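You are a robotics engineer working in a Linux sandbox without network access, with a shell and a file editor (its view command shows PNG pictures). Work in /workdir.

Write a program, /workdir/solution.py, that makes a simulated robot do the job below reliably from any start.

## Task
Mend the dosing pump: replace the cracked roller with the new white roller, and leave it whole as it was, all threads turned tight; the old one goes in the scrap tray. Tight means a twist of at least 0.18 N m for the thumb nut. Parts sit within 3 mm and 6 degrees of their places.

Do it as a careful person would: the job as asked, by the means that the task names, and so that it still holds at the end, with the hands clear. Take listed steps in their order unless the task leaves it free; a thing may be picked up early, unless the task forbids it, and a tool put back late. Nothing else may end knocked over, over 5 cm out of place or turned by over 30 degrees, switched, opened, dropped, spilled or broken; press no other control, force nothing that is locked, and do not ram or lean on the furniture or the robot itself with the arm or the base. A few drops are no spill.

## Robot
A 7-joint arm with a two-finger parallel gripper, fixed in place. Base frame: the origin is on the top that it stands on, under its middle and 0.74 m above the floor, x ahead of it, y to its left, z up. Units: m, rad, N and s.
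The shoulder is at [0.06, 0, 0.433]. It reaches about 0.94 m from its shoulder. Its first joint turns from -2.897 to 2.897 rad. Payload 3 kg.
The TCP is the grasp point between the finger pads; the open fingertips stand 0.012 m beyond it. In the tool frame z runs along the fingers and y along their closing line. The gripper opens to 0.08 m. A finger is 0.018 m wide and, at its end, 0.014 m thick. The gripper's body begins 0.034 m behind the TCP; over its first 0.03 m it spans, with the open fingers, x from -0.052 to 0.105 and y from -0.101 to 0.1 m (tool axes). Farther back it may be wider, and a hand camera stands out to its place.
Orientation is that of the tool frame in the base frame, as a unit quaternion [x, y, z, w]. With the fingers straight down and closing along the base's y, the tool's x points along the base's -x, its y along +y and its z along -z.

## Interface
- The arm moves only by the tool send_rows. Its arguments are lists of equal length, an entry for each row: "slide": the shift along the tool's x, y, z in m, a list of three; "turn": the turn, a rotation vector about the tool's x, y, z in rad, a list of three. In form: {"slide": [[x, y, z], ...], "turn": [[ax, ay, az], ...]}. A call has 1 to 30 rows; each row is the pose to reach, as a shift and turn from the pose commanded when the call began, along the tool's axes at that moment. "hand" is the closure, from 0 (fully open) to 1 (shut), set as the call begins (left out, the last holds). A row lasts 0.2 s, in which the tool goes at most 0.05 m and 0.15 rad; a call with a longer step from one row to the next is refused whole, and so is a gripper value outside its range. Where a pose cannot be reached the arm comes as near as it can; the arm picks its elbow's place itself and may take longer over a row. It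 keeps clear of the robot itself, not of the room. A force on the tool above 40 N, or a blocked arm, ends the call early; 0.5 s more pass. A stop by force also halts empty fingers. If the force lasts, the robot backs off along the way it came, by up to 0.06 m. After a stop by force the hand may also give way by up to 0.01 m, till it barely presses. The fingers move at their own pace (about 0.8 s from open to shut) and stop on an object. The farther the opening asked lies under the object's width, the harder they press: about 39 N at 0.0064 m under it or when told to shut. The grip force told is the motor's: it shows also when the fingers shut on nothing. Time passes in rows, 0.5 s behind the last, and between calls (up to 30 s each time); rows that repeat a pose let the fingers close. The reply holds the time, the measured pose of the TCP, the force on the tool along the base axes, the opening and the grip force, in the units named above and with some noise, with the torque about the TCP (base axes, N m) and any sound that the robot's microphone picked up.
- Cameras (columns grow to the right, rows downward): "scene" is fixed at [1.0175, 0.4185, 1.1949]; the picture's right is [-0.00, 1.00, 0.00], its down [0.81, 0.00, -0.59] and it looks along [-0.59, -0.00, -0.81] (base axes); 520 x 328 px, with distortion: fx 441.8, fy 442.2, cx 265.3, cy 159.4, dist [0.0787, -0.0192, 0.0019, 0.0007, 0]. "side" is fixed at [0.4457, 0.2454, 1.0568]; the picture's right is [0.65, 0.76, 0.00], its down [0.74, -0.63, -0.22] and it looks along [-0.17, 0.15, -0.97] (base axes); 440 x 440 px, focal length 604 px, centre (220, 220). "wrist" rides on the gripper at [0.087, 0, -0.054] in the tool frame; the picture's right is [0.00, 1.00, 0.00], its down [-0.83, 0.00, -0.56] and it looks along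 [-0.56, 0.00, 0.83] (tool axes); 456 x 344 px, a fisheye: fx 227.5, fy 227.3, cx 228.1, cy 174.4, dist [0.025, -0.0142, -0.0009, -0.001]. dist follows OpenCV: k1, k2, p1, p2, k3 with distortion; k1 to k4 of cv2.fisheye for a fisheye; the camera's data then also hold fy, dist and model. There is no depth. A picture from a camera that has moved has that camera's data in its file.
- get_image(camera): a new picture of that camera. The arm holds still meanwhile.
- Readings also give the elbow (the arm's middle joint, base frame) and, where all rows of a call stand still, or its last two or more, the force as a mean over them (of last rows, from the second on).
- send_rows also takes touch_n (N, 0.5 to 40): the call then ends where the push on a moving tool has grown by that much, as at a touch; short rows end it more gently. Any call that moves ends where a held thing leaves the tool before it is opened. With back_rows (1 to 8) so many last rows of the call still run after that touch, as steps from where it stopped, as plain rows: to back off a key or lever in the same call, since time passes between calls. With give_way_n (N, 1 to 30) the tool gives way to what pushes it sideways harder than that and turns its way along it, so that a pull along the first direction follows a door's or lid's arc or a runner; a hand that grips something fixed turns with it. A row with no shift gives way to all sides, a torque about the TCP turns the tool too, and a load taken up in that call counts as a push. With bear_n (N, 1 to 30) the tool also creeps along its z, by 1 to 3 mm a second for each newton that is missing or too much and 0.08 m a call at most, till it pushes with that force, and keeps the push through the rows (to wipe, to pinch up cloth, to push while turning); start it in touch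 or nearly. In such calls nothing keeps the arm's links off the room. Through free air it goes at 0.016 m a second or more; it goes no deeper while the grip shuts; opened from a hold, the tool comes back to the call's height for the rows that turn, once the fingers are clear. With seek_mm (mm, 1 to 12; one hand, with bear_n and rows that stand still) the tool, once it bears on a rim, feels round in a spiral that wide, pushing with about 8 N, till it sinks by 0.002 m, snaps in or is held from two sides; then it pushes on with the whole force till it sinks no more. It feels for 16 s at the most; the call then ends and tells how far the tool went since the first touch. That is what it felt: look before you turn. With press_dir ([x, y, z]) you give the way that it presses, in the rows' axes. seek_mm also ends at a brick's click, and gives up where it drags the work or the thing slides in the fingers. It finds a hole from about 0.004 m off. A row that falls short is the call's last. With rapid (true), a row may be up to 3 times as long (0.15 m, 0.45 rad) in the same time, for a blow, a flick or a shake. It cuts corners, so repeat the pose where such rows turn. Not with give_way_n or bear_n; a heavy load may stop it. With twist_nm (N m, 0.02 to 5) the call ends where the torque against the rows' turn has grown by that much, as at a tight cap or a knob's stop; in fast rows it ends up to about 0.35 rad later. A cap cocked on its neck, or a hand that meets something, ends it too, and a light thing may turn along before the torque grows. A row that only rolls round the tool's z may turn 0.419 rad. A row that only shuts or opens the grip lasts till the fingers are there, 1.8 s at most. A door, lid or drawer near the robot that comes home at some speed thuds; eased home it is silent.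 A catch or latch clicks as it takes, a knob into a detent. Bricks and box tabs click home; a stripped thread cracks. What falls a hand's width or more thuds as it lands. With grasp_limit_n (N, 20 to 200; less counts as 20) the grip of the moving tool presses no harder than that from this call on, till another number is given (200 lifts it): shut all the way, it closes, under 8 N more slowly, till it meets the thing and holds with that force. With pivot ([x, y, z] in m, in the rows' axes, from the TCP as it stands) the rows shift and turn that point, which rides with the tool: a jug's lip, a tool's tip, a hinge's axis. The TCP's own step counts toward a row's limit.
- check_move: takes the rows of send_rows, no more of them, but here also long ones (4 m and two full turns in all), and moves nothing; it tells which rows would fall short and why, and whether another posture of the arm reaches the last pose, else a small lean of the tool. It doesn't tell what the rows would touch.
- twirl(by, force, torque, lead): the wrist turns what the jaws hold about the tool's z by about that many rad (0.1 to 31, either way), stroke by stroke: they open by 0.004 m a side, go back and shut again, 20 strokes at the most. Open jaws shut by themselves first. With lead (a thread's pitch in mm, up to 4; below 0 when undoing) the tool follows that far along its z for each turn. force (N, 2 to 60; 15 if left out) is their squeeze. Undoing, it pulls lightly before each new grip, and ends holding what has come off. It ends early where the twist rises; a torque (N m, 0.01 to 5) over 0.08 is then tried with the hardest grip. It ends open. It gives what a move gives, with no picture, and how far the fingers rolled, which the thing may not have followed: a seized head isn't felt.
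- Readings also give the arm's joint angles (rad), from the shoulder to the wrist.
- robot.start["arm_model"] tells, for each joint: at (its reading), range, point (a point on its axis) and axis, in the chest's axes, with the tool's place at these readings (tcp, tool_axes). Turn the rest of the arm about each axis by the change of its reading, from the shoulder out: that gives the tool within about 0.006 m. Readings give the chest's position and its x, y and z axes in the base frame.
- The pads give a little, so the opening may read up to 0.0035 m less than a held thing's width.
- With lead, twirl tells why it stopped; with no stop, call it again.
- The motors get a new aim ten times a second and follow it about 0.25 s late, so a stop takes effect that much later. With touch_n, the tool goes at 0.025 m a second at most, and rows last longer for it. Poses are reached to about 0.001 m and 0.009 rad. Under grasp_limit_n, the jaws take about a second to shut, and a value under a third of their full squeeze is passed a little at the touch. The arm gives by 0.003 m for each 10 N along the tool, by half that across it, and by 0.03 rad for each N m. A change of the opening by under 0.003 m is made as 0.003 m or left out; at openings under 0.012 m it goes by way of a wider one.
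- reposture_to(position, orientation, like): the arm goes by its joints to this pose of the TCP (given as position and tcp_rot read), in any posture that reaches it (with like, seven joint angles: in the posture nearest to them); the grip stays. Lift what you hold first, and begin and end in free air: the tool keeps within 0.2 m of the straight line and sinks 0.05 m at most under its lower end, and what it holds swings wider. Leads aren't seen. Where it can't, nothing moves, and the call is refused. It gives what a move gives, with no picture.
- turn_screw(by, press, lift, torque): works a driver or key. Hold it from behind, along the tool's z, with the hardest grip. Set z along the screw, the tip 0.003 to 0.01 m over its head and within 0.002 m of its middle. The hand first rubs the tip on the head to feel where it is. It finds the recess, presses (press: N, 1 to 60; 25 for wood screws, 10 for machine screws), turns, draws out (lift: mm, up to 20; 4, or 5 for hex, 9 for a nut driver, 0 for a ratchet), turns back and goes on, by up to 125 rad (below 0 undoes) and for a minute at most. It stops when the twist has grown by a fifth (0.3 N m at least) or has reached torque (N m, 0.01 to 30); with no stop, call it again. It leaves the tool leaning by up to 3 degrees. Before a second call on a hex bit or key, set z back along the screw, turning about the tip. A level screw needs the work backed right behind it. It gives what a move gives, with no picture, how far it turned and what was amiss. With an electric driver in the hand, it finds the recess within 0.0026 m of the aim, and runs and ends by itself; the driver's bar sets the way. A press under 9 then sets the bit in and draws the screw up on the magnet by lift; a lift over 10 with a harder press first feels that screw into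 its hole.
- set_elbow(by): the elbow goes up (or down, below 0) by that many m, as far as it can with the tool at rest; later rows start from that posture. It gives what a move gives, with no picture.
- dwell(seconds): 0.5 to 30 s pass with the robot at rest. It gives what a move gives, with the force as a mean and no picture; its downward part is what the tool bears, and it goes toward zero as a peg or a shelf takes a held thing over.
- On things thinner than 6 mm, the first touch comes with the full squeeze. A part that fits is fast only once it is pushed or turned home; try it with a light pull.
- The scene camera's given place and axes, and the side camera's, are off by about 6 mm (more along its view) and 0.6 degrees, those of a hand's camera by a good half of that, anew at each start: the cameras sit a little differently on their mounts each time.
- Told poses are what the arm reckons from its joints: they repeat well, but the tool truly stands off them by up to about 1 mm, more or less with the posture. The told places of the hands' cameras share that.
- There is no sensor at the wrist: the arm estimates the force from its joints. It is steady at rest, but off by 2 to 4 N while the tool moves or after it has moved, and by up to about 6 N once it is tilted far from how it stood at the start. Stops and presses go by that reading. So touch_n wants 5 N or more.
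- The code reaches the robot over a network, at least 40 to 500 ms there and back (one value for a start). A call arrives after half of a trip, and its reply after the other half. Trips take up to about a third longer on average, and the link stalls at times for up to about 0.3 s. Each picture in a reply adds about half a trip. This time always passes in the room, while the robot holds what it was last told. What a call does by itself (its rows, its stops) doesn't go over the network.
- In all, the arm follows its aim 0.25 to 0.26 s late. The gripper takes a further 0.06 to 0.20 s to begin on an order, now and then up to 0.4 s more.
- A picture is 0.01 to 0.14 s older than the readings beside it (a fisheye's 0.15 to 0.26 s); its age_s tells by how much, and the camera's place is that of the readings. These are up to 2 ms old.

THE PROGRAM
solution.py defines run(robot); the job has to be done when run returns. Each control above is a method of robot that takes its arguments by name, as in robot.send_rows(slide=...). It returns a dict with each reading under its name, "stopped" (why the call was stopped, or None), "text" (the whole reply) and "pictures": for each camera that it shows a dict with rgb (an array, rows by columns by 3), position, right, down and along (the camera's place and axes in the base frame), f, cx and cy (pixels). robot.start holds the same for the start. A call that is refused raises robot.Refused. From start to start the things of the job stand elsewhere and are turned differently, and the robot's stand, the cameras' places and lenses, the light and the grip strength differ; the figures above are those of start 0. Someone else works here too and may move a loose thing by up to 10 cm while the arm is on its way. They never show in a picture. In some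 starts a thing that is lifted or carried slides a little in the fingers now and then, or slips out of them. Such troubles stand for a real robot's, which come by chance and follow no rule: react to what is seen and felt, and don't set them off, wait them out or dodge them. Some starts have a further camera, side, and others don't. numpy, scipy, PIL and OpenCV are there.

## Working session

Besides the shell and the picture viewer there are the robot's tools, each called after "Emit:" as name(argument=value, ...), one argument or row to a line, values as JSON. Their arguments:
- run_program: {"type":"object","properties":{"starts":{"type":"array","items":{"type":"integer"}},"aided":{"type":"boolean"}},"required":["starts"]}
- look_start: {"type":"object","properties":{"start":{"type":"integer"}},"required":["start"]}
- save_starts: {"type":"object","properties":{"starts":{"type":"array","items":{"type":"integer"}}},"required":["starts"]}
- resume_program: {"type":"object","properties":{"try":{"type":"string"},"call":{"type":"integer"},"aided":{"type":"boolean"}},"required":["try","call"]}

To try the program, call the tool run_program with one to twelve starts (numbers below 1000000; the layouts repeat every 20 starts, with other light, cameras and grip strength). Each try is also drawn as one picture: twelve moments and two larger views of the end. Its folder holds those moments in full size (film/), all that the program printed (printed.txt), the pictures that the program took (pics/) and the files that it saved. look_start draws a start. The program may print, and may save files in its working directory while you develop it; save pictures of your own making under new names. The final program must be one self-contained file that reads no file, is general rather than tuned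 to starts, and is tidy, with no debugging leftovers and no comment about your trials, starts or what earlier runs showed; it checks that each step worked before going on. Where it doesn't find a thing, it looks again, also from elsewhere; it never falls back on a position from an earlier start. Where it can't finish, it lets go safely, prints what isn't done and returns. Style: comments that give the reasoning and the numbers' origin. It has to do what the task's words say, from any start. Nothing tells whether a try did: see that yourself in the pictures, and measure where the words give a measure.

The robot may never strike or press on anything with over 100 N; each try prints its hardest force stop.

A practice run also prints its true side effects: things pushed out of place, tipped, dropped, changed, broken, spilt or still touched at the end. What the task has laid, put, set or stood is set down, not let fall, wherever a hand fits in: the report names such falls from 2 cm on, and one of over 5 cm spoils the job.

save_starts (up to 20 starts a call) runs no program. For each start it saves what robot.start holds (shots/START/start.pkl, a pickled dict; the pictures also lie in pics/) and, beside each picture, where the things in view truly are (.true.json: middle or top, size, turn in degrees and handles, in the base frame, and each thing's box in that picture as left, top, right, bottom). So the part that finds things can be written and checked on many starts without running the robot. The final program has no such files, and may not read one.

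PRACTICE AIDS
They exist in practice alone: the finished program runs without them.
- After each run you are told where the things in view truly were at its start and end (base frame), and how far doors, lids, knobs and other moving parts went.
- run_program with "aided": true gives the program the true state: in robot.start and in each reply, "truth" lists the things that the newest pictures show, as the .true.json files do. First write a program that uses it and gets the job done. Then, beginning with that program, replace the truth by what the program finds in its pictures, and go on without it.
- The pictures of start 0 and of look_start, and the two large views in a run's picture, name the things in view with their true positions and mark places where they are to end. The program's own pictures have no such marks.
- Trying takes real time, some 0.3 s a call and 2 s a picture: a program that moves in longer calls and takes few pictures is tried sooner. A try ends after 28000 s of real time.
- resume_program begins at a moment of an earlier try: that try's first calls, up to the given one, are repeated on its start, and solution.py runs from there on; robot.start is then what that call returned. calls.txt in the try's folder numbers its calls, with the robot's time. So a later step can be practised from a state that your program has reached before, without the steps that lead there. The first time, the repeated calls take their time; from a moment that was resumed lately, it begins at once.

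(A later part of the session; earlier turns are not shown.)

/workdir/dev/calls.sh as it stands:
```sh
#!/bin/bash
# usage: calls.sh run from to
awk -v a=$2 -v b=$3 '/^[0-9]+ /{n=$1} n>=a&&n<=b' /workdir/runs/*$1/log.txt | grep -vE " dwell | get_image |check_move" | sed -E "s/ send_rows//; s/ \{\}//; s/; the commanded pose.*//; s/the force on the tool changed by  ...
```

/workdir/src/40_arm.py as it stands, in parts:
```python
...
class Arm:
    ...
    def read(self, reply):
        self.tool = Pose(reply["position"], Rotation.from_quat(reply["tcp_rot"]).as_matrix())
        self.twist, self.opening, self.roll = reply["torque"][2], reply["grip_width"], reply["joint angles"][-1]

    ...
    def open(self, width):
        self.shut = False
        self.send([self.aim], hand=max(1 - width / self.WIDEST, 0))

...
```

Emit:
run_program(
  starts=[301,303,304,309,314,319,307,302,305,311,316,318],
  aided=true,
)

```text
start 301: the program ran to its end; ended at 923 s after 525 calls; force stops 0; side effects: none; picture: runs/033_start301/film.png
truly, at the start (base frame, m): white roller middle [0.262, 0.544, 0.073], turned 45.0 degrees; white roller middle [0.273, 0.504, 0.073], turned 45.0 degrees; white roller middle [0.411, 0.491, 0.013], turned -153.0 degrees; roller spider middle [0.275, 0.531, 0.095], turned 45.0 degrees; pump cover middle [0.279, 0.527, 0.098], turned 45.0 degrees; thumb nut middle [0.233, 0.48, 0.119], turned 45.0 degrees; thumb nut middle [0.326, 0.573, 0.119], turned 45.0 degrees; cracked roller middle [0.303, 0.533, 0.073], turned 45.0 degrees; scrap tray top [0.391, 0.707, 0.004], turned -43.0 degrees
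truly, at the end (base frame, m): white roller middle [0.262, 0.544, 0.073], turned 45.0 degrees; white roller middle [0.273, 0.504, 0.073], turned 45.0 degrees; white roller middle [0.303, 0.533, 0.073], turned -99.0 degrees; roller spider middle [0.274, 0.531, 0.095], turned 45.0 degrees; pump cover middle [0.28, 0.527, 0.098], turned 44.0 degrees; thumb nut middle [0.233, 0.48, 0.119], turned 120.0 degrees; thumb nut middle [0.326, 0.573, 0.119], turned -45.0 degrees; cracked roller middle [0.384, 0.699, 0.017], turned 75.0 degrees; scrap tray top [0.391, 0.707, 0.004], turned -43.0 degrees; scrap tray middle [0.391, 0.707, 0.011], turned -43.0 degrees; pump leaflet middle [0.047, 0.726, 0.133], turned 41.0 degrees
returned 525 calls, cpu 25 | The pump is mended.

start 303: the program ran to its end; ended at 897 s after 539 calls; force stops 0; side effects: none; picture: runs/033_start303/film.png
truly, at the start (base frame, m): white roller middle [0.156, 0.579, 0.073], turned 45.0 degrees; white roller middle [0.167, 0.539, 0.073], turned 45.0 degrees; white roller middle [0.272, 0.744, 0.013], turned 174.0 degrees; roller spider middle [0.169, 0.566, 0.095], turned 45.0 degrees; pump cover middle [0.173, 0.562, 0.098], turned 45.0 degrees; thumb nut middle [0.127, 0.515, 0.119], turned 45.0 degrees; thumb nut middle [0.22, 0.609, 0.119], turned 45.0 degrees; cracked roller middle [0.197, 0.568, 0.073], turned 45.0 degrees; scrap tray top [0.412, 0.65, 0.004], turned -15.0 degrees; scrap tray middle [0.412, 0.65, 0.011], turned -15.0 degrees; pump leaflet middle [-0.074, 0.648, 0.133], turned 56.0 degrees
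truly, at the end (base frame, m): white roller middle [0.156, 0.579, 0.073], turned 45.0 degrees; white roller middle [0.167, 0.539, 0.073], turned 45.0 degrees; white roller middle [0.197, 0.569, 0.073], turned -132.0 degrees; roller spider middle [0.169, 0.567, 0.095], turned 45.0 degrees; pump cover middle [0.174, 0.563, 0.098], turned 45.0 degrees; thumb nut middle [0.127, 0.515, 0.119], turned -56.0 degrees; thumb nut middle [0.22, 0.609, 0.119], turned 133.0 degrees; cracked roller middle [0.414, 0.65, 0.017], turned -26.0 degrees; scrap tray top [0.412, 0.65, 0.004], turned -15.0 degrees; scrap tray middle [0.412, 0.65, 0.011], turned -15.0 degrees
returned 539 calls, cpu 28 | The pump is mended.

start 304: the program ran to its end; ended at 959 s after 558 calls; force stops 0; side effects: none; picture: runs/033_start304/film.png
truly, at the start (base frame, m): white roller middle [0.156, 0.438, 0.073], turned 45.0 degrees; white roller middle [0.167, 0.398, 0.073], turned 45.0 degrees; white roller middle [0.115, 0.532, 0.013], turned -166.0 degrees; roller spider middle [0.169, 0.425, 0.095], turned 45.0 degrees; pump cover middle [0.173, 0.421, 0.098], turned 45.0 degrees; thumb nut middle [0.127, 0.374, 0.119], turned 45.0 degrees; thumb nut middle [0.22, 0.467, 0.119], turned 45.0 degrees; cracked roller middle [0.197, 0.427, 0.073], turned 45.0 degrees; scrap tray top [0.434, 0.646, 0.004], turned -175.0 degrees; pump leaflet middle [-0.088, 0.601, 0.133], turned 41.0 degrees
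truly, at the end (base frame, m): white roller middle [0.156, 0.438, 0.073], turned 45.0 degrees; white roller middle [0.167, 0.398, 0.073], turned 45.0 degrees; white roller middle [0.197, 0.427, 0.073], turned -94.0 degrees; roller spider middle [0.169, 0.425, 0.095], turned 45.0 degrees; pump cover middle [0.174, 0.421, 0.098], turned 45.0 degrees; thumb nut middle [0.127, 0.374, 0.119], turned -64.0 degrees; thumb nut middle [0.22, 0.467, 0.119], turned 123.0 degrees; cracked roller middle [0.436, 0.647, 0.017], turned -13.0 degrees; scrap tray top [0.434, 0.646, 0.004], turned -175.0 degrees; scrap tray middle [0.434, 0.646, 0.011], turned -175.0 degrees
returned 558 calls, cpu 28 | The pump is mended.

start 309: the program ran to its end; ended at 1097 s after 556 calls; force stops 0; side effects: none; picture: runs/033_start309/film.png
truly, at the start (base frame, m): white roller middle [0.227, 0.438, 0.073], turned 45.0 degrees; white roller middle [0.238, 0.398, 0.073], turned 45.0 degrees; white roller middle [0.193, 0.504, 0.013], turned 111.0 degrees; roller spider middle [0.24, 0.425, 0.095], turned 45.0 degrees; pump cover middle [0.244, 0.421, 0.098], turned 45.0 degrees; thumb nut middle [0.197, 0.374, 0.119], turned 45.0 degrees; thumb nut middle [0.291, 0.467, 0.119], turned 45.0 degrees; cracked roller middle [0.267, 0.427, 0.073], turned 45.0 degrees; scrap tray top [0.485, 0.638, 0.004], turned 132.0 degrees; pump leaflet middle [0.065, 0.62, 0.133], turned 37.0 degrees
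truly, at the end (base frame, m): white roller middle [0.227, 0.438, 0.073], turned 45.0 degrees; white roller middle [0.238, 0.398, 0.073], turned 45.0 degrees; white roller middle [0.267, 0.427, 0.073], turned 174.0 degrees; roller spider middle [0.24, 0.426, 0.095], turned 45.0 degrees; pump cover middle [0.245, 0.42, 0.098], turned 45.0 degrees; thumb nut middle [0.197, 0.374, 0.119], turned -64.0 degrees; thumb nut middle [0.291, 0.467, 0.119], turned -47.0 degrees; cracked roller middle [0.486, 0.639, 0.017], turned 42.0 degrees; scrap tray top [0.485, 0.638, 0.004], turned 132.0 degrees; scrap tray middle [0.485, 0.638, 0.011], turned 132.0 degrees; pump leaflet middle [0.065, 0.62, 0.133], turned 37.0 degrees
returned 556 calls, cpu 28 | The pump is mended.

start 314: the program ran to its end; ended at 944 s after 548 calls; force stops 1, the hardest at 70 N; side effects: none; picture: runs/033_start314/film.png
truly, at the start (base frame, m): white roller middle [0.227, 0.508, 0.073], turned 45.0 degrees; white roller middle [0.238, 0.468, 0.073], turned 45.0 degrees; white roller middle [0.203, 0.356, 0.013], turned 150.0 degrees; roller spider middle [0.24, 0.496, 0.095], turned 45.0 degrees; pump cover middle [0.244, 0.491, 0.098], turned 45.0 degrees; thumb nut middle [0.197, 0.445, 0.119], turned 45.0 degrees; thumb nut middle [0.291, 0.538, 0.119], turned 45.0 degrees; cracked roller middle [0.267, 0.498, 0.073], turned 45.0 degrees; scrap tray top [0.45, 0.655, 0.004], turned -64.0 degrees
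truly, at the end (base frame, m): white roller middle [0.227, 0.508, 0.073], turned 45.0 degrees; white roller middle [0.238, 0.468, 0.073], turned 45.0 degrees; white roller middle [0.268, 0.498, 0.073], turned -128.0 degrees; roller spider middle [0.239, 0.496, 0.095], turned 45.0 degrees; pump cover middle [0.243, 0.491, 0.098], turned 45.0 degrees; thumb nut middle [0.197, 0.445, 0.119], turned -60.0 degrees; thumb nut middle [0.291, 0.538, 0.119], turned 127.0 degrees; cracked roller middle [0.449, 0.656, 0.017], turned 26.0 degrees; scrap tray top [0.45, 0.655, 0.004], turned -64.0 degrees; scrap tray middle [0.45, 0.655, 0.011], turned -64.0 degrees; pump leaflet middle [0.119, 0.689, 0.133], turned 38.0 degrees
returned 548 calls, cpu 26 | take the right thumb nut off: the hand was stopped in its turn. The pump is mended.

start 319: the program ran to its end; ended at 964 s after 552 calls; force stops 0; side effects: none; picture: runs/033_start319/film.png
truly, at the start (base frame, m): white roller middle [0.402, -0.192, 0.073], turned -45.0 degrees; white roller middle [0.362, -0.202, 0.073], turned -45.0 degrees; white roller middle [0.368, -0.073, 0.013], turned -116.0 degrees; roller spider middle [0.39, -0.204, 0.095], turned -45.0 degrees; pump cover middle [0.385, -0.209, 0.098], turned -45.0 degrees; thumb nut middle [0.339, -0.162, 0.119], turned -45.0 degrees; thumb nut middle [0.432, -0.255, 0.119], turned -45.0 degrees; cracked roller middle [0.392, -0.232, 0.073], turned -45.0 degrees; scrap tray top [0.524, -0.37, 0.004], turned 129.0 degrees; pump leaflet middle [0.545, -0.042, 0.133], turned -49.0 degrees; scrap tray middle [0.524, -0.37, 0.011], turned 129.0 degrees
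truly, at the end (base frame, m): white roller middle [0.402, -0.192, 0.073], turned -45.0 degrees; white roller middle [0.362, -0.202, 0.073], turned -45.0 degrees; white roller middle [0.392, -0.232, 0.073], turned -62.0 degrees; roller spider middle [0.39, -0.204, 0.095], turned -46.0 degrees; pump cover middle [0.386, -0.209, 0.098], turned -45.0 degrees; thumb nut middle [0.339, -0.162, 0.119], turned 35.0 degrees; thumb nut middle [0.432, -0.255, 0.119], turned 37.0 degrees; cracked roller middle [0.525, -0.37, 0.017], turned -96.0 degrees; scrap tray top [0.524, -0.37, 0.004], turned 129.0 degrees; scrap tray middle [0.524, -0.37, 0.011], turned 129.0 degrees; pump leaflet middle [0.545, -0.042, 0.133], turned -49.0 degrees
returned 552 calls, cpu 32 | The pump is mended.

start 307: the program ran to its end; ended at 1038 s after 543 calls; force stops 0; side effects: none; picture: runs/033_start307/film.png
truly, at the start (base frame, m): white roller middle [0.298, 0.508, 0.073], turned 45.0 degrees; white roller middle [0.309, 0.468, 0.073], turned 45.0 degrees; white roller middle [0.476, 0.548, 0.013], turned -166.0 degrees; roller spider middle [0.31, 0.496, 0.095], turned 45.0 degrees; pump cover middle [0.315, 0.491, 0.098], turned 45.0 degrees; thumb nut middle [0.268, 0.445, 0.119], turned 45.0 degrees; thumb nut middle [0.361, 0.538, 0.119], turned 45.0 degrees; cracked roller middle [0.338, 0.498, 0.073], turned 45.0 degrees; scrap tray top [0.51, 0.691, 0.004], turned -115.0 degrees; pump leaflet middle [0.138, 0.578, 0.133], turned 38.0 degrees
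truly, at the end (base frame, m): white roller middle [0.298, 0.508, 0.073], turned 45.0 degrees; white roller middle [0.309, 0.468, 0.073], turned 45.0 degrees; white roller middle [0.338, 0.498, 0.073], turned -122.0 degrees; roller spider middle [0.31, 0.496, 0.095], turned 45.0 degrees; pump cover middle [0.315, 0.492, 0.098], turned 45.0 degrees; thumb nut middle [0.268, 0.445, 0.119], turned 125.0 degrees; thumb nut middle [0.361, 0.538, 0.119], turned 127.0 degrees; cracked roller middle [0.476, 0.677, 0.017], turned 103.0 degrees; scrap tray top [0.505, 0.694, 0.004], turned -115.0 degrees; scrap tray middle [0.505, 0.694, 0.011], turned -115.0 degrees; pump leaflet middle [0.138, 0.578, 0.133], turned 38.0 degrees
returned 543 calls, cpu 26 | put the cover on: it isn't where it was. The pump is mended.

start 302: the program ran to its end; ended at 1032 s after 559 calls; force stops 0; side effects: none; picture: runs/033_start302/film.png
truly, at the start (base frame, m): white roller middle [0.227, 0.438, 0.073], turned 45.0 degrees; white roller middle [0.238, 0.397, 0.073], turned 45.0 degrees; white roller middle [0.327, 0.552, 0.013], turned -158.0 degrees; roller spider middle [0.24, 0.425, 0.095], turned 45.0 degrees; pump cover middle [0.244, 0.421, 0.098], turned 45.0 degrees; thumb nut middle [0.197, 0.374, 0.119], turned 45.0 degrees; thumb nut middle [0.291, 0.467, 0.119], turned 45.0 degrees; cracked roller middle [0.267, 0.427, 0.073], turned 45.0 degrees; scrap tray top [0.423, 0.377, 0.004], turned 2.0 degrees; scrap tray middle [0.423, 0.377, 0.011], turned 2.0 degrees
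truly, at the end (base frame, m): white roller middle [0.227, 0.438, 0.073], turned 45.0 degrees; white roller middle [0.238, 0.397, 0.073], turned 45.0 degrees; white roller middle [0.267, 0.427, 0.073], turned -166.0 degrees; roller spider middle [0.24, 0.425, 0.095], turned 47.0 degrees; pump cover middle [0.244, 0.421, 0.098], turned 45.0 degrees; thumb nut middle [0.197, 0.374, 0.119], turned 140.0 degrees; thumb nut middle [0.291, 0.467, 0.119], turned -60.0 degrees; cracked roller middle [0.423, 0.377, 0.017], turned -16.0 degrees; scrap tray top [0.423, 0.377, 0.004], turned 2.0 degrees; scrap tray middle [0.423, 0.377, 0.011], turned 2.0 degrees; pump leaflet middle [0.023, 0.472, 0.133], turned 40.0 degrees
returned 559 calls, cpu 31 | screw the left thumb nut on tight: it isn't where it was. The pump is mended.

start 305: the program ran to its end; ended at 908 s after 520 calls; force stops 0; side effects: none; picture: runs/033_start305/film.png
truly, at the start (base frame, m): white roller middle [0.121, 0.402, 0.073], turned 45.0 degrees; white roller middle [0.132, 0.362, 0.073], turned 45.0 degrees; white roller middle [0.185, 0.532, 0.013], turned 35.0 degrees; roller spider middle [0.134, 0.39, 0.095], turned 45.0 degrees; pump cover middle [0.138, 0.385, 0.098], turned 45.0 degrees; thumb nut middle [0.091, 0.339, 0.119], turned 45.0 degrees; thumb nut middle [0.185, 0.432, 0.119], turned 45.0 degrees; cracked roller middle [0.161, 0.392, 0.073], turned 45.0 degrees; scrap tray top [0.33, 0.443, 0.004], turned 130.0 degrees; pump leaflet middle [-0.011, 0.594, 0.133], turned 53.0 degrees
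truly, at the end (base frame, m): white roller middle [0.121, 0.402, 0.073], turned 45.0 degrees; white roller middle [0.132, 0.362, 0.073], turned 45.0 degrees; white roller middle [0.161, 0.391, 0.073], turned 108.0 degrees; roller spider middle [0.134, 0.39, 0.095], turned 45.0 degrees; pump cover middle [0.138, 0.386, 0.098], turned 45.0 degrees; thumb nut middle [0.091, 0.339, 0.119], turned -60.0 degrees; thumb nut middle [0.185, 0.432, 0.119], turned 134.0 degrees; cracked roller middle [0.33, 0.443, 0.017], turned 40.0 degrees; scrap tray top [0.33, 0.443, 0.004], turned 130.0 degrees; scrap tray middle [0.33, 0.443, 0.011], turned 130.0 degrees; pump leaflet middle [-0.011, 0.594, 0.133], turned 53.0 degrees
returned 520 calls, cpu 27 | The pump is mended.

start 311: the program ran to its end; ended at 970 s after 573 calls; force stops 0; side effects: none; picture: runs/033_start311/film.png
truly, at the start (base frame, m): white roller middle [0.579, -0.227, 0.073], turned -45.0 degrees; white roller middle [0.539, -0.238, 0.073], turned -45.0 degrees; white roller middle [0.662, -0.322, 0.013], turned 91.0 degrees; roller spider middle [0.567, -0.239, 0.095], turned -45.0 degrees; pump cover middle [0.562, -0.244, 0.098], turned -45.0 degrees; thumb nut middle [0.516, -0.197, 0.119], turned -45.0 degrees; thumb nut middle [0.609, -0.29, 0.119], turned -45.0 degrees; cracked roller middle [0.568, -0.267, 0.073], turned -45.0 degrees; scrap tray top [0.767, -0.485, 0.004], turned -18.0 degrees; pump leaflet middle [0.765, -0.127, 0.133], turned -44.0 degrees
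truly, at the end (base frame, m): white roller middle [0.579, -0.227, 0.073], turned -45.0 degrees; white roller middle [0.539, -0.238, 0.073], turned -45.0 degrees; white roller middle [0.569, -0.267, 0.073], turned 54.0 degrees; roller spider middle [0.566, -0.24, 0.095], turned -45.0 degrees; pump cover middle [0.562, -0.245, 0.098], turned -45.0 degrees; thumb nut middle [0.516, -0.197, 0.119], turned 25.0 degrees; thumb nut middle [0.609, -0.29, 0.119], turned 38.0 degrees; cracked roller middle [0.751, -0.456, 0.017], turned 3.0 degrees; scrap tray top [0.767, -0.483, 0.004], turned -19.0 degrees; scrap tray middle [0.767, -0.483, 0.011], turned -19.0 degrees; pump leaflet middle [0.765, -0.127, 0.133], turned -44.0 degrees
returned 573 calls, cpu 30 | put the cover on: it isn't where it was. The pump is mended.

start 316: the program ran to its end; ended at 903 s after 546 calls; force stops 0; side effects: none; picture: runs/033_start316/film.png
truly, at the start (base frame, m): white roller middle [0.121, 0.473, 0.073], turned 45.0 degrees; white roller middle [0.132, 0.433, 0.073], turned 45.0 degrees; white roller middle [0.318, 0.585, 0.013], turned -163.0 degrees; roller spider middle [0.134, 0.46, 0.095], turned 45.0 degrees; pump cover middle [0.138, 0.456, 0.098], turned 45.0 degrees; thumb nut middle [0.091, 0.409, 0.119], turned 45.0 degrees; thumb nut middle [0.185, 0.503, 0.119], turned 45.0 degrees; cracked roller middle [0.161, 0.462, 0.073], turned 45.0 degrees; scrap tray top [0.412, 0.519, 0.004], turned 58.0 degrees; pump leaflet middle [-0.031, 0.713, 0.133], turned 51.0 degrees
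truly, at the end (base frame, m): white roller middle [0.121, 0.473, 0.073], turned 45.0 degrees; white roller middle [0.132, 0.433, 0.073], turned 45.0 degrees; white roller middle [0.162, 0.463, 0.073], turned -109.0 degrees; roller spider middle [0.134, 0.46, 0.095], turned 45.0 degrees; pump cover middle [0.138, 0.457, 0.098], turned 45.0 degrees; thumb nut middle [0.091, 0.409, 0.119], turned -45.0 degrees; thumb nut middle [0.185, 0.503, 0.119], turned 115.0 degrees; cracked roller middle [0.412, 0.52, 0.017], turned -2.0 degrees; scrap tray top [0.412, 0.519, 0.004], turned 58.0 degrees; scrap tray middle [0.412, 0.519, 0.011], turned 58.0 degrees
returned 546 calls, cpu 27 | put the cover on: it isn't where it was. The pump is mended.

start 318: the program ran to its end; ended at 902 s after 552 calls; force stops 0; side effects: none; picture: runs/033_start318/film.png
truly, at the start (base frame, m): white roller middle [0.192, 0.473, 0.073], turned 45.0 degrees; white roller middle [0.202, 0.433, 0.073], turned 45.0 degrees; white roller middle [0.104, 0.522, 0.013], turned 69.0 degrees; roller spider middle [0.204, 0.46, 0.095], turned 45.0 degrees; pump cover middle [0.209, 0.456, 0.098], turned 45.0 degrees; thumb nut middle [0.162, 0.409, 0.119], turned 45.0 degrees; thumb nut middle [0.255, 0.503, 0.119], turned 45.0 degrees; cracked roller middle [0.232, 0.462, 0.073], turned 45.0 degrees; scrap tray top [0.315, 0.606, 0.004], turned -111.0 degrees
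truly, at the end (base frame, m): white roller middle [0.192, 0.473, 0.073], turned 45.0 degrees; white roller middle [0.202, 0.433, 0.073], turned 45.0 degrees; white roller middle [0.232, 0.462, 0.073], turned 124.0 degrees; roller spider middle [0.204, 0.461, 0.095], turned 46.0 degrees; pump cover middle [0.209, 0.457, 0.098], turned 45.0 degrees; thumb nut middle [0.162, 0.409, 0.119], turned 120.0 degrees; thumb nut middle [0.255, 0.503, 0.119], turned 128.0 degrees; cracked roller middle [0.315, 0.608, 0.017], turned 34.0 degrees; scrap tray top [0.315, 0.606, 0.004], turned -111.0 degrees; scrap tray middle [0.315, 0.606, 0.011], turned -111.0 degrees; pump leaflet middle [0.03, 0.665, 0.133], turned 42.0 degrees
returned 552 calls, cpu 28 | The pump is mended.
```

```bash
cd /workdir && for d in runs/033_*; do echo -n "$d: "; grep -E "twist|FOUND (right|left).*in the pump" $d/log.txt | grep -vE "^[0-9]" | sed -E 's/ +twist//; s/ +FOUND.*/|/' | tr '\n' ' '; echo; done; grep -n "force" runs/033_start314/log.txt | grep -i stopped | cut -c1-400
```

```text
runs/033_start301: | | |  0.35  0.33 |  0.28  0.13  0.14  0.35 
runs/033_start302: | | |  0.23  0.12  0.28  0.36 |  0.43  0.38 
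runs/033_start303: | | |  0.30  0.43 |  0.29  0.17  0.25 
runs/033_start304: | | |  0.08  0.08  0.45  0.34 |  0.16  0.03  0.32  0.09  0.50 
runs/033_start305: | | |  0.63  0.62 |  0.16  0.07  0.35  0.38 
runs/033_start307: | | |  0.14  0.43  0.45 |  0.19  0.27  0.34 
runs/033_start309: | | |  0.32  0.32 |  0.19  0.02  0.36  0.19  0.49 
runs/033_start311: | | |  0.22  0.35  0.45 |  0.23  0.06  0.05  0.41  0.53 
runs/033_start314: | | | |  0.19  0.42  0.46 |  0.40  0.25 
runs/033_start316: | | |  0.29  0.18  0.04  0.24  0.55 |  0.24  0.50 
runs/033_start318: | | |  0.23  0.47  0.42 |  0.13  0.07  0.26  0.50 
runs/033_start319: | | |  0.05  0.38  0.49 |  0.28  0.12  0.43 
120:110 park>set_down>feel send_rows n=29 {'touch_n': 6} t=195.1 p=[0.3431, 0.3924, 0.0165] j7=-1.101 F=[-0.3, -0.7, 0.3] T=[-0.06, 0.11, 0.14] w=0.0264 g=32.7 stopped in row 22: the force on the tool changed by as much as was asked; the commanded pose now lies on the row's line, as far along as the tool got
137:124 unscrew>screw send_rows n=5 {} t=215.0 p=[0.291, 0.5377, 0.1318] j7=-1.04 F=[0.3, -2.7, 4.5] T=[0.0, -0.19, -0.12] w=0.0262 g=32.6 stops so far: 1, the hardest at 70 N | stopped in row 2: the force on the tool passed its limit at 70 N (the readings are from after the stop); the commanded pose is now the measured one
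221:203 park>set_down>feel send_rows n=27 {'touch_n': 6} t=353.3 p=[0.3845, 0.464, 0.0166] j7=-1.07 F=[-0.5, -2.3, 1.0] T=[0.25, 0.07, 0.0] w=0.0264 g=34.1 stops so far: 1, the hardest at 70 N | stopped in row 20: the force on the tool changed by as much as was asked; the commanded pose now lies on the row's line, as far along as the tool got
244:223 park>set_down>feel send_rows n=28 {'touch_n': 6} t=385.7 p=[0.4842, 0.3643, 0.0583] j7=-1.34 F=[-0.9, -2.0, -0.4] T=[0.11, -0.17, 0.1] w=0.029 g=33.1 stops so far: 1, the hardest at 70 N | stopped in row 21: the force on the tool changed by as much as was asked; the commanded pose now lies on the row's line, as far along as the tool got
270:246 park>set_down>feel send_rows n=28 {'touch_n': 6} t=423.4 p=[0.4849, 0.5056, 0.021] j7=-1.232 F=[-1.0, -1.1, -0.1] T=[-0.06, 0.0, 0.2] w=0.0211 g=33.1 stops so far: 1, the hardest at 70 N | stopped in row 23: the force on the tool changed by as much as was asked; the commanded pose now lies on the row's line, as far along as the tool got
302:272 scrap>set_down>feel send_rows n=29 {'touch_n': 6} t=468.4 p=[0.4499, 0.6559, 0.0301] j7=-1.766 F=[-1.7, -0.8, 1.1] T=[-0.1, 0.0, 0.11] w=0.019 g=34.2 stops so far: 1, the hardest at 70 N | stopped in row 22: the force on the tool changed by as much as was asked; the commanded pose now lies on the row's line, as far along as the tool got
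329:294 install>slip_on>feel send_rows n=30 {'touch_n': 6} t=511.5 p=[0.2671, 0.4974, 0.0866] j7=-1.583 F=[-0.1, -2.6, 1.8] T=[-0.08, 0.16, 0.11] w=0.0189 g=33.2 stops so far: 1, the hardest at 70 N | stopped in row 30: the force on the tool changed by as much as was asked; the commanded pose now lies on the row's line, as far along as the tool got
360:318 install>slip_on>feel send_rows n=17 {'touch_n': 6} t=549.7 p=[0.2438, 0.4919, 0.1065] j7=-0.737 F=[-1.4, -0.8, 1.3] T=[0.03, -0.03, 0.1] w=0.0211 g=33.1 stops so far: 1, the hardest at 70 N | stopped in row 17: the force on the tool changed by as much as was asked; the commanded pose now lies on the row's line, as far along as the tool got
390:341 install>slip_on>feel send_rows n=20 {'touch_n': 6} t=585.9 p=[0.2441, 0.4913, 0.1263] j7=-1.154 F=[0.9, -3.4, 2.3] T=[0.02, 0.11, 0.16] w=0.029 g=33.5 stops so far: 1, the hardest at 70 N | stopped in row 20: the force on the tool changed by as much as was asked; the commanded pose now lies on the row's line, as far along as the tool got
419:364 fasten>install>slip_on>feel send_rows n=13 {'touch_n': 6} t=625.2 p=[0.2906, 0.538, 0.1331] j7=-2.231 F=[-0.6, -1.5, 0.5] T=[0.06, 0.01, 0.2] w=0.0264 g=33.2 stops so far: 1, the hardest at 70 N | stopped in row 13: the force on the tool changed by as much as was asked; the commanded pose now lies on the row's line, as far along as the tool got
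435:377 fasten>tighten>feel send_rows n=3 {'touch_n': 6} t=647.0 p=[0.2913, 0.5372, 0.1328] j7=-0.833 F=[-0.9, -0.7, -0.3] T=[-0.01, 0.08, 0.04] w=0.0266 g=33.6 stops so far: 1, the hardest at 70 N | stopped in row 3: the force on the tool changed by as much as was asked; the commanded pose now lies on the row's line, as far along as the tool got
531:466 fasten>install>slip_on>feel send_rows n=13 {'touch_n': 6} t=801.4 p=[0.1979, 0.445, 0.141] j7=0.761 F=[-0.7, -1.0, -0.7] T=[-0.03, -0.05, 0.12] w=0.0266 g=33.9 stops so far: 1, the hardest at 70 N | stopped in row 7: the force on the tool changed by as much as was asked; the commanded pose now lies on the row's line, as far along as the tool got
545:477 fasten>tighten>feel send_rows n=3 {'touch_n': 6} t=821.0 p=[0.1971, 0.4447, 0.1324] j7=-0.55 F=[0.7, -2.4, 1.1] T=[0.01, 0.05, 0.24] w=0.0266 g=33.7 stops so far: 1, the hardest at 70 N | stopped in row 3: the force on the tool changed by as much as was asked; the commanded pose now lies on the row's line, as far along as the tool got
```

```bash
cd /workdir && grep -H "passed its limit" runs/*/log.txt | grep -vE "runs/0(2[3-9]|3[01])_" | sed -E 's/runs\///; s/\/log.txt//; s/stops so far[^|]*\|//; s/the force on the tool passed its limit//; s/\(the readings.*//; s/ p=\[[^]]*\]//; s/ F=.* w=/ w=/' | cut -c1-200; sh dev/calls.sh 033_start314 118 140 220
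```

```text
015_start25:103 park>set_down>feel send_rows n=20 {'touch_n': 6} t=200.8 j7=-0.161 w=0.0262 g=41.6  stopped in row 18:  at 40 N 
016_start34:431 unscrew>screw send_rows n=10 {} t=720.8 j7=-1.089 w=0.0 g=29.4  stopped in row 9:  at 60 N 
016_start34:801 unscrew>screw send_rows n=10 {} t=1336.3 j7=-1.208 w=0.0 g=29.9  stopped in row 9:  at 40 N 
016_start34:818 unscrew>screw send_rows n=5 {} t=1361.0 j7=-1.637 w=0.0232 g=38.3  stopped in row 5:  at 60 N 
016_start35:182 park>set_down>feel send_rows n=20 {'touch_n': 6} t=312.4 j7=-1.834 w=0.0264 g=44.1  stopped in row 18:  at 40 N 
017_start34:365 find>locate>look_down_on>travel>move send_rows n=30 {} t=622.3 j7=0.719 w=0.0331 g=0.1  stopped in row 12:  at 46 N 
017_start34:439 find>locate>look_down_on>travel>move send_rows n=30 {} t=760.5 j7=0.75 w=0.0331 g=0.0  stopped in row 12:  at 45 N 
017_start35:299 install>slip_on>feel send_rows n=28 {'touch_n': 6} t=525.0 j7=-1.766 w=0.0189 g=43.7  stopped in row 28:  at 40 N 
018_start68:106 park>set_down>feel send_rows n=28 {'touch_n': 6} t=183.3 j7=-1.328 w=0.0263 g=34.1  stopped in row 20:  at 40 N 
022_start16:268 install>slip_on>feel send_rows n=29 {'touch_n': 6} t=550.7 j7=-1.293 w=0.0191 g=38.0  stopped in row 29:  at 40 N 
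022_start221:120 unscrew>screw send_rows n=5 {} t=243.2 j7=-0.97 w=0.0262 g=34.8  stopped in row 2:  at 40 N 
022_start239:351 install>slip_on>feel send_rows n=20 {'touch_n': 6} t=640.1 j7=-2.391 w=0.0285 g=32.4  stopped in row 2:  at 46 N 
033_start314:124 unscrew>screw send_rows n=5 {} t=215.0 j7=-1.04 w=0.0262 g=32.6  stopped in row 2:  at 70 N 
   fill 1.00
   FOUND right thumb nut in the pump
119 take>open n=1 {hand: 0.525} p=[0.255,0.5736,0.1592] j7=-0.913 F=[1.1,-2.2,2.0] T=[0.14,0.1,0.03] w=0.0384 g=0.1 
120 take>travel>move n=7 p=[0.2905,0.5382,0.1486] j7=-0.979 F=[1.3,-1.1,1.1] T=[-0.01,0.1,0.14] w=0.0384 g=0.1 
121 take>home_in n=5 p=[0.2906,0.538,0.1487] j7=-0.979 F=[-0.6,-1.7,-0.2] T=[0.04,0.12,0.22] w=0.0384 g=0.1 
122 take>feel n=11 {touch_n: 8} p=[0.2908,0.5379,0.1273] j7=-0.965 F=[-0.7,-0.2,-0.1] T=[-0.01,-0.01,0.13] w=0.0384 g=0.2 
123 take>grip n=1 {hand: 1.0,lim: 36} p=[0.2908,0.5378,0.1272] j7=-0.965 F=[-1.5,-1.4,1.3] T=[0.21,-0.19,0.05] w=0.0264 g=32.6 
124 unscrew>screw n=5 p=[0.291,0.5377,0.1318] j7=-1.04 F=[0.3,-2.7,4.5] T=[0.0,-0.19,-0.12] w=0.0262 g=32.6  stopped in row 2: the force on the tool passed its limit at 70 N (the readings are from after the stop)
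125 unscrew>screw>let_go>open n=1 {hand: 0.525} p=[0.291,0.5377,0.1317] j7=-1.042 F=[-0.7,-0.8,-0.1] T=[-0.04,-0.08,-0.01] w=0.0382 g=0.2 
126 unscrew>screw>let_go>move n=3 p=[0.2902,0.5374,0.1517] j7=-1.054 F=[1.2,-1.0,-0.8] T=[-0.02,0.3,-0.15] w=0.0382 g=0.1 
While trying to take the right thumb nut off: the hand was stopped in its turn.
127 back_off n=7 {touch_n: 20} p=[0.2906,0.5377,0.1818] j7=-1.075 F=[0.4,-1.1,-0.5] T=[-0.08,0.14,-0.21] w=0.0382 g=0.0 
128 find>in_seat>look_down_on>travel>move n=7 p=[0.255,0.574,0.1591] j7=-0.895 F=[-0.3,-2.2,0.0] T=[0.05,0.02,0.09] w=0.0382 g=0.1 
   fill 1.00
   FOUND right thumb nut in the pump
131 take>open n=1 {hand: 0.525} p=[0.2549,0.5737,0.159] j7=-0.895 F=[-0.4,-2.2,0.0] T=[0.06,0.01,0.09] w=0.0382 g=0.1 
132 take>travel>move n=7 p=[0.2899,0.5379,0.1481] j7=-0.962 F=[-1.1,-1.2,0.3] T=[0.02,-0.09,0.08] w=0.0382 g=0.2 
133 take>home_in n=5 p=[0.2911,0.5382,0.1492] j7=-0.962 F=[-0.3,-1.9,0.2] T=[0.13,0.0,0.19] w=0.0382 g=0.1 
134 take>home_in n=5 p=[0.2909,0.5371,0.1495] j7=-0.962 F=[-0.7,-1.4,-0.2] T=[-0.06,0.09,0.18] w=0.0382 g=0.1 
135 take>home_in n=5 p=[0.2904,0.5381,0.149] j7=-0.96 F=[-1.2,-1.8,-0.5] T=[-0.07,0.01,0.21] w=0.0382 g=0.0 
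136 take>feel n=11 {touch_n: 8} p=[0.2904,0.5385,0.1273] j7=-0.944 F=[0.4,-3.4,-0.2] T=[0.31,0.1,0.19] w=0.0382 g=0.0 
137 take>grip n=1 {hand: 1.0,lim: 36} p=[0.2904,0.5385,0.1271] j7=-0.944 F=[0.9,-3.2,-0.3] T=[0.32,0.17,0.17] w=0.0266 g=34.0 
138 unscrew>screw n=5 p=[0.2902,0.5376,0.1272] j7=-2.203 F=[0.9,-2.6,0.0] T=[-0.03,0.03,0.16] w=0.0264 g=33.1 
139 unscrew>regrip>open n=1 {hand: 0.525} p=[0.2902,0.5377,0.1271] j7=-2.203 F=[0.0,-1.4,-0.1] T=[-0.01,0.05,0.11] w=0.0384 g=0.1 
140 unscrew>regrip n=8 p=[0.2904,0.538,0.1272] j7=0.265 F=[0.1,-1.0,0.9] T=[-0.01,0.19,0.09] w=0.0384 g=0.1 
```

```bash
cd /workdir; cat dev/stats.py; ls dev
```

```text
exec(open('/workdir/dev/lib.py').read())
import re
ds=sorted(sum([glob.glob(f'runs/{a}*') for a in sys.argv[2:]],[]))
def rd(l): return dict(z=eval(re.search(r'p=(\[.*?\])',l).group(1))[2],F=eval(re.search(r'F=(\[.*?\])',l).group(1)),g=float(re.search(r' g=(\S+)',l).group(1)))
if sys.argv[1]=='pull':
    R={}
    for d in ds:
        L=[l for l in open(d+'/log.txt') if ' p=[' in l]
        for a,b in zip(L,L[1:]):
            if 'comes_off' in b and 'comes_off send' not in a and 'grip' not in b.split()[1]:
                A,B=rd(a),rd(b); R.setdefault((b.split()[1],d.endswith('016_start34')),[]).append(((B['z']-A['z'])*1000,B['F'][2]-A['F'][2],B['F'][2],A['g']))
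    for k,v in R.items(): print(k,len(v),*np.percentile(v,[0,50,100],axis=0))
if sys.argv[1]=='slide':
    N={'cover':'pump cover','spider':'roller spider','new roller':'white roller','cracked roller':'cracked roller'}
    for d in ds:
        o=[]
        for f in sorted(glob.glob(d+'/v*.pkl')):
            p=load(f)
            if p['held'] is None or not p['truth']: continue
            n=p['parts'][p['held']][0]; t=Pose(p['tcp'],p['R']); e=t*Pose(*p['hold'])
            T=truths(p['truth'],N.get(n,'thumb nut'))
            if not T: continue
            T=min(T,key=lambda q:np.linalg.norm(q.p-e.p)); dd=(T.p-e.p)@t.R*1000; dy=np.degrees(wrapped(T.yaw-e.yaw)) if KINDS[n].period else 0
            if 40>np.abs(dd).max()>1.6 or abs(dy)>2: o.append(f'{f[-8:-4]} {n[:8]} {np.round(dd,1)} {dy:.0f}')
        if o: print(d[5:],'; '.join(o[:6]))
if sys.argv[1]=='slip':
    for d in ds:
        try: L=[l for l in open(d+'/log.txt') if ' p=[' in l]
        except OSError: continue
        fs=sorted(glob.glob(d+'/v*.pkl')); pump=fs and load(fs[-1]).get('pump')
        if not pump: continue
        pump=Pose(*pump)
        g=lambda l,k: eval(re.search(k+r'=(\[.*?\]|\S+)',l).group(1))
        for i,l in enumerate(L):
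            if re.search(r'stopped in row \d+: the he',l):
                k=max(j for j in range(i) if 'lift' in L[j].split()[1])
                print(d[5:],l.split()[0],l.split()[1][-40:],l.split()[3],re.search(r'row \d+',l).group(),'w',g(L[k],' w'),'since lift start %.1f'%(g(l,' t')-g(L[k-1],' t')),'from',pump.local(g(L[k],' p'))*1000,'at',pump.local(g(l,' p'))*1000,'prev g',g(L[i-1],' g'))
base.py
build.sh
calls.sh
cam.py
core0.py
dims.py
dims2.py
ed.py
exp_drop.py
exp_top.py
fake.py
lash.py
lib.py
log.sh
mont.py
pics.py
pix.pkl
rect.py
resume.py
src_v1
src_v2
src_v3
states.sh
stats.py
t_all.py
t_cams.py
t_dev.py
t_g49.py
t_h2.py
t_h34.py
t_hold.py
t_j7.py
t_layout.py
t_leaf.py
t_leaf2.py
t_map.py
t_map2.py
t_parts.py
t_pix.py
t_pix2.py
t_pump.py
t_reg.py
t_rest.py
t_rest2.py
t_scrap.py
t_seat.py
t_show.py
t_stroke.py
t_surv.py
t_surv2.py
t_wrist.py
t_x.py
tones.py
wrap.py
```

```bash
cd /workdir && cat > dev/t_jolt.py <<'E'
import glob,re,numpy as np
R={}
for d in sorted(glob.glob('runs/0*')):
    try: L=open(d+'/log.txt').read().split('\n')
    except OSError: continue
    last=None
    for i,l in enumerate(L):
        if ' F=[' not in l: continue
        F=np.array(eval(re.search(r' F=(\[.*?\])',l).group(1)))
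        st='>'.join(l.split()[1].split('>')[-2:])
        R.setdefault(st,[]).append(np.linalg.norm(F))
        m=re.search(r'stops so far: (\d+), the hardest at (\d+)',l); m=m and m.groups()
        if (np.linalg.norm(F)>25 and 'screw' in st) or m!=last: print(d[5:],l.split()[0],st,F,re.search(r' g=\S+',l).group(),m if m!=last else '')
        last=m
for k,v in R.items():
    if 'screw' in k or 'grip' in k: print(k,len(v),np.percentile(v,[50,90,99,100]).round(1))
E
python dev/t_jolt.py | tail -70
```

```text
016_start34 693 unscrew>comes_off [ -7.7 -27.7  10.4]  g=37.9 
016_start34 697 unscrew>screw [ -6.1 -25.5  10.9]  g=37.6 
016_start34 699 unscrew>comes_off [ -6.4 -23.4   9.8]  g=38.4 
016_start34 703 unscrew>screw [ -6.9 -27.6  11.9]  g=38.1 
016_start34 704 unscrew>comes_off [ -6.1 -23.9   4.2]  g=37.5 
016_start34 705 unscrew>comes_off [ -7.  -27.1  11.3]  g=38.1 
016_start34 709 unscrew>screw [ -8.  -27.3  12.2]  g=38.0 
016_start34 710 unscrew>comes_off [ -6.8 -24.2   6.1]  g=38.0 
016_start34 711 unscrew>comes_off [ -7.3 -26.1  10.8]  g=37.6 
016_start34 715 unscrew>screw [-10.8 -25.4  12.7]  g=38.1 
016_start34 717 unscrew>comes_off [ -9.  -26.2  12.2]  g=38.4 
016_start34 721 unscrew>screw [ -7.4 -23.3   9.4]  g=37.6 
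016_start34 723 unscrew>comes_off [ -7.8 -22.6   9.4]  g=37.8 
016_start34 733 unscrew>screw [ -6.8 -23.4  11.6]  g=38.6 
016_start34 735 unscrew>comes_off [ -2.8 -22.2  11.6]  g=38.0 
016_start34 739 unscrew>screw [ -6.5 -24.9  10.5]  g=38.6 
016_start34 740 unscrew>comes_off [ -5.6 -24.2   4.2]  g=37.7 
016_start34 741 unscrew>comes_off [ -6.8 -27.1  11.2]  g=37.3 
016_start34 745 unscrew>screw [ -8.8 -24.4  10.9]  g=38.3 
016_start34 747 unscrew>comes_off [ -9.4 -23.1  10.4]  g=38.0 
016_start34 751 unscrew>screw [ -5.3 -22.8  10.4]  g=37.7 
016_start34 753 unscrew>comes_off [ -5.9 -23.1  10.2]  g=38.0 
016_start34 757 unscrew>screw [ -8.9 -27.8  10.5]  g=37.6 
016_start34 758 unscrew>comes_off [ -6.4 -24.1   2.5]  g=38.6 
016_start34 759 unscrew>comes_off [ -7.  -27.    9.6]  g=37.5 
016_start34 763 unscrew>screw [ -6.6 -26.6  10.5]  g=37.5 
016_start34 765 unscrew>comes_off [ -6.7 -23.8   7.6]  g=37.9 
016_start34 769 unscrew>screw [ -8.1 -25.9  10.9]  g=37.8 
016_start34 789 unscrew>screw [-10.3 -24.   11.2]  g=38.4 
016_start34 791 unscrew>comes_off [ -8.8 -24.7  10.9]  g=38.1 
016_start34 795 unscrew>screw [-10.5 -27.2  11.4]  g=38.4 
016_start34 796 unscrew>comes_off [-10.2 -25.2   7.4]  g=37.5 
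016_start34 797 unscrew>comes_off [-10.7 -27.3  11.9]  g=38.2 
016_start34 801 unscrew>screw [-8.2  3.5  1.6]  g=29.9 ('2', '60')
016_start34 818 unscrew>screw [-8.3 -9.1  3.9]  g=38.3 ('3', '60')
016_start34 824 unscrew>screw [24.3 12.9  2.7]  g=38.3 
016_start34 825 unscrew>comes_off [23.  14.9 -3.7]  g=38.2 
016_start34 826 unscrew>comes_off [22.6 12.9  3. ]  g=38.0 
016_start34 830 unscrew>screw [23.9 11.3  2.8]  g=38.3 
016_start34 831 unscrew>comes_off [22.4 14.3 -4.1]  g=38.3 
016_start35 182 set_down>feel [ 1.3 -1.2  0.1]  g=44.1 ('1', '40')
017_start34 365 travel>move [-0.7 -0.6  0.8]  g=0.1 ('1', '46')
017_start34 439 travel>move [0.7 0.7 3.5]  g=0.0 ('2', '46')
017_start35 299 slip_on>feel [ 1.3 -1.9 -0.4]  g=43.7 ('1', '40')
018_start68 106 set_down>feel [ 1.5  1.3 -1.8]  g=34.1 ('1', '40')
022_start16 268 slip_on>feel [-1.1  0.2  0.2]  g=38.0 ('1', '40')
022_start221 120 unscrew>screw [-1.1  0.2 -0.2]  g=34.8 ('1', '40')
022_start239 351 slip_on>feel [-2.9 -3.7  1.1]  g=32.4 ('2', '46')
023_start1 174 unscrew>screw [0.  0.  2.1]  g=45.2 ('1', '94')
029_start19 720 set_down>feel [-0.8  0.7 -0.1]  g=35.9 ('1', '40')
030_start12 43 travel>move [-0.5 -1.6  2.4]  g=31.8 ('1', '43')
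030_start12 68 travel>move [ 0.9 -0.8  0.4]  g=31.5 ('2', '68')
030_start20 44 travel>move [ 3.2 -1.5  1.8]  g=36.7 ('1', '84')
030_start39 45 travel>move [ 1.6 -1.5  2.6]  g=37.1 ('1', '40')
033_start314 124 unscrew>screw [ 0.3 -2.7  4.5]  g=32.6 ('1', '70')
close_on>grip 95 [2.1 3.5 4.5 5.2]
unscrew>screw 2470 [ 2.7  5.6 29.4 36.1]
regrip>open 4022 [1.7 2.9 4.1 5.9]
unscrew>regrip 2295 [1.7 2.9 4.  5.6]
regrip>grip 4022 [ 2.1  3.8  9.1 15.6]
unscrew>comes_off 520 [ 2.9 24.3 30.3 33.2]
tighten>screw 180 [ 2.6  5.4  9.7 10.7]
tighten>regrip 179 [2.  3.5 4.2 4.9]
tighten>grip 123 [2.7 4.8 8.4 8.6]
twist>screw 459 [2.3 4.4 6.9 8.1]
run_down>regrip 1548 [1.7 3.  4.1 5.3]
run_down>screw 1548 [ 2.7  5.2  7.5 10.2]
take>grip 956 [ 1.9  3.4  7.8 15. ]
twist>grip 336 [2.3 3.9 5.3 7. ]
comes_off>grip 205 [2.2 3.9 5.9 8.1]
```

```bash
cd /workdir && sh dev/calls.sh 023_start1 171 176 220; sh dev/calls.sh 022_start221 117 122 220; grep -E "^ *12[2-5]\b" runs/033_start314/calls.txt | cut -c1-600
```

```text
171 _run>take>home_in n=5 p=[0.3265,0.5732,0.1491] j7=-1.25 F=[0.2,-0.9,2.9] T=[-0.02,0.04,-0.11] w=0.0378 g=0.1 
172 _run>take>feel n=12 {touch_n: 8} p=[0.327,0.5736,0.1275] j7=-1.248 F=[-1.2,-0.9,1.8] T=[0.03,-0.22,-0.23] w=0.0378 g=0.1 
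173 _run>take>grip n=1 {hand: 1.0,lim: 200} p=[0.3268,0.5734,0.1276] j7=-1.248 F=[-2.2,-2.8,2.6] T=[-0.07,-0.22,-0.19] w=0.0263 g=44.9 
174 _run>unscrew>screw n=5 p=[0.3266,0.5735,0.1294] j7=-1.328 F=[0.0,0.0,2.1] T=[0.33,-0.33,-0.32] w=0.0263 g=45.2  stopped in row 2: the force on the tool passed its limit at 94 N (the readings are from after the stop)
175 _run>unscrew>screw>let_go>open n=1 {hand: 0.525} p=[0.3268,0.5735,0.1305] j7=-1.328 F=[0.7,-2.4,2.4] T=[0.1,-0.12,-0.29] w=0.0382 g=0.1 
176 _run>unscrew>screw>let_go>move n=3 p=[0.3266,0.5731,0.1517] j7=-1.325 F=[0.6,-1.9,2.3] T=[0.03,0.06,-0.14] w=0.0382 g=0.0 
While the hand was stopped in its turn
117 take>home_in n=5 p=[0.3259,0.5738,0.1493] j7=-0.941 F=[0.3,0.7,1.0] T=[-0.05,-0.08,0.11] w=0.0384 g=0.0 
118 take>feel n=12 {touch_n: 8} p=[0.3262,0.5737,0.1265] j7=-0.929 F=[0.6,1.0,0.8] T=[-0.16,0.0,0.01] w=0.0384 g=0.0 
119 take>grip n=1 {hand: 1.0,lim: 200} p=[0.3259,0.5738,0.1269] j7=-0.929 F=[-1.1,0.4,1.1] T=[-0.17,0.17,0.0] w=0.0262 g=35.2 
120 unscrew>screw n=5 p=[0.3259,0.5738,0.1277] j7=-0.97 F=[-1.1,0.2,-0.2] T=[0.19,-0.03,-0.03] w=0.0262 g=34.8  stopped in row 2: the force on the tool passed its limit at 40 N (the readings are from after the stop)
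121 unscrew>screw>let_go>open n=1 {hand: 0.525} p=[0.3259,0.5738,0.1277] j7=-0.972 F=[-0.1,0.1,-0.1] T=[0.01,0.06,0.08] w=0.0384 g=0.0 
122 unscrew>screw>let_go>move n=3 p=[0.3258,0.5737,0.1494] j7=-0.983 F=[-1.0,1.0,1.1] T=[-0.21,-0.09,-0.14] w=0.0384 g=0.1 
While trying to take the right thumb nut off: the hand was stopped in its turn.
122 212.7 s send_rows
123 214.1 s send_rows
124 215.0 s send_rows
125 216.6 s send_rows
```

```bash
cd /workdir && cp -r src dev/src_v4 && cat > solution.py <<'E'
import numpy as np
def run(robot):
    r = robot.send_rows(slide=[[0,0,-0.00004*k] for k in range(1,6)], turn=[[0,0,-0.252*k] for k in range(1,6)])
    print(r['text'])
E
```

```text
(no output)
```

Emit:
resume_program(
  try="033_start314",
  call=123,
  aided=true,
)

```text
start 314: the program ran to its end; ended at 216 s after 1 calls; force stops 0; side effects: dp nut2 is still touched; picture: runs/034_start314/film.png
truly, at the start (base frame, m): white roller middle [0.227, 0.508, 0.073], turned 45.0 degrees; white roller middle [0.238, 0.468, 0.073], turned 45.0 degrees; white roller middle [0.203, 0.356, 0.013], turned 150.0 degrees; roller spider middle [0.24, 0.496, 0.095], turned 45.0 degrees; pump cover middle [0.244, 0.491, 0.098], turned 45.0 degrees; thumb nut middle [0.197, 0.445, 0.119], turned 45.0 degrees; thumb nut middle [0.291, 0.538, 0.119], turned 45.0 degrees; cracked roller middle [0.267, 0.498, 0.073], turned 45.0 degrees; scrap tray top [0.45, 0.655, 0.004], turned -64.0 degrees
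truly, at the end (base frame, m): white roller middle [0.227, 0.508, 0.073], turned 45.0 degrees; white roller middle [0.203, 0.356, 0.013], turned 150.0 degrees; roller spider middle [0.24, 0.496, 0.095], turned 45.0 degrees; pump cover middle [0.244, 0.491, 0.098], turned 45.0 degrees; thumb nut middle [0.343, 0.392, 0.008], turned 47.0 degrees; thumb nut middle [0.291, 0.538, 0.119], turned 117.0 degrees; cracked roller middle [0.267, 0.498, 0.073], turned 45.0 degrees; scrap tray top [0.45, 0.655, 0.004], turned -64.0 degrees; pump leaflet middle [0.119, 0.689, 0.133], turned 38.0 degrees; scrap tray middle [0.45, 0.655, 0.011], turned -64.0 degrees
t: 215.7
position: [0.2909, 0.5383, 0.1274]
tcp_rot: [0.972, 0.236, 0.002, 0.0]
ft_force: [1.7, -1.2, 0.0]
torque: [0.01, 0.37, 0.15]
grip_width: 0.0264
grasp_force: 32.9
joint angles: [0.663, 0.709, 0.475, 2.021, -0.609, 0.552, -2.046]
elbow: [0.242, 0.1909, 0.6252]
joints allow a turn about the tool's z of: [5.236, -1.92]
chest position: [0.0002, -0.0001, 0.433]
chest axes: [[1.0, 0.0, 0.0], [0.0, 1.0, 0.0], [0.0, 0.0, 1.0]]
```

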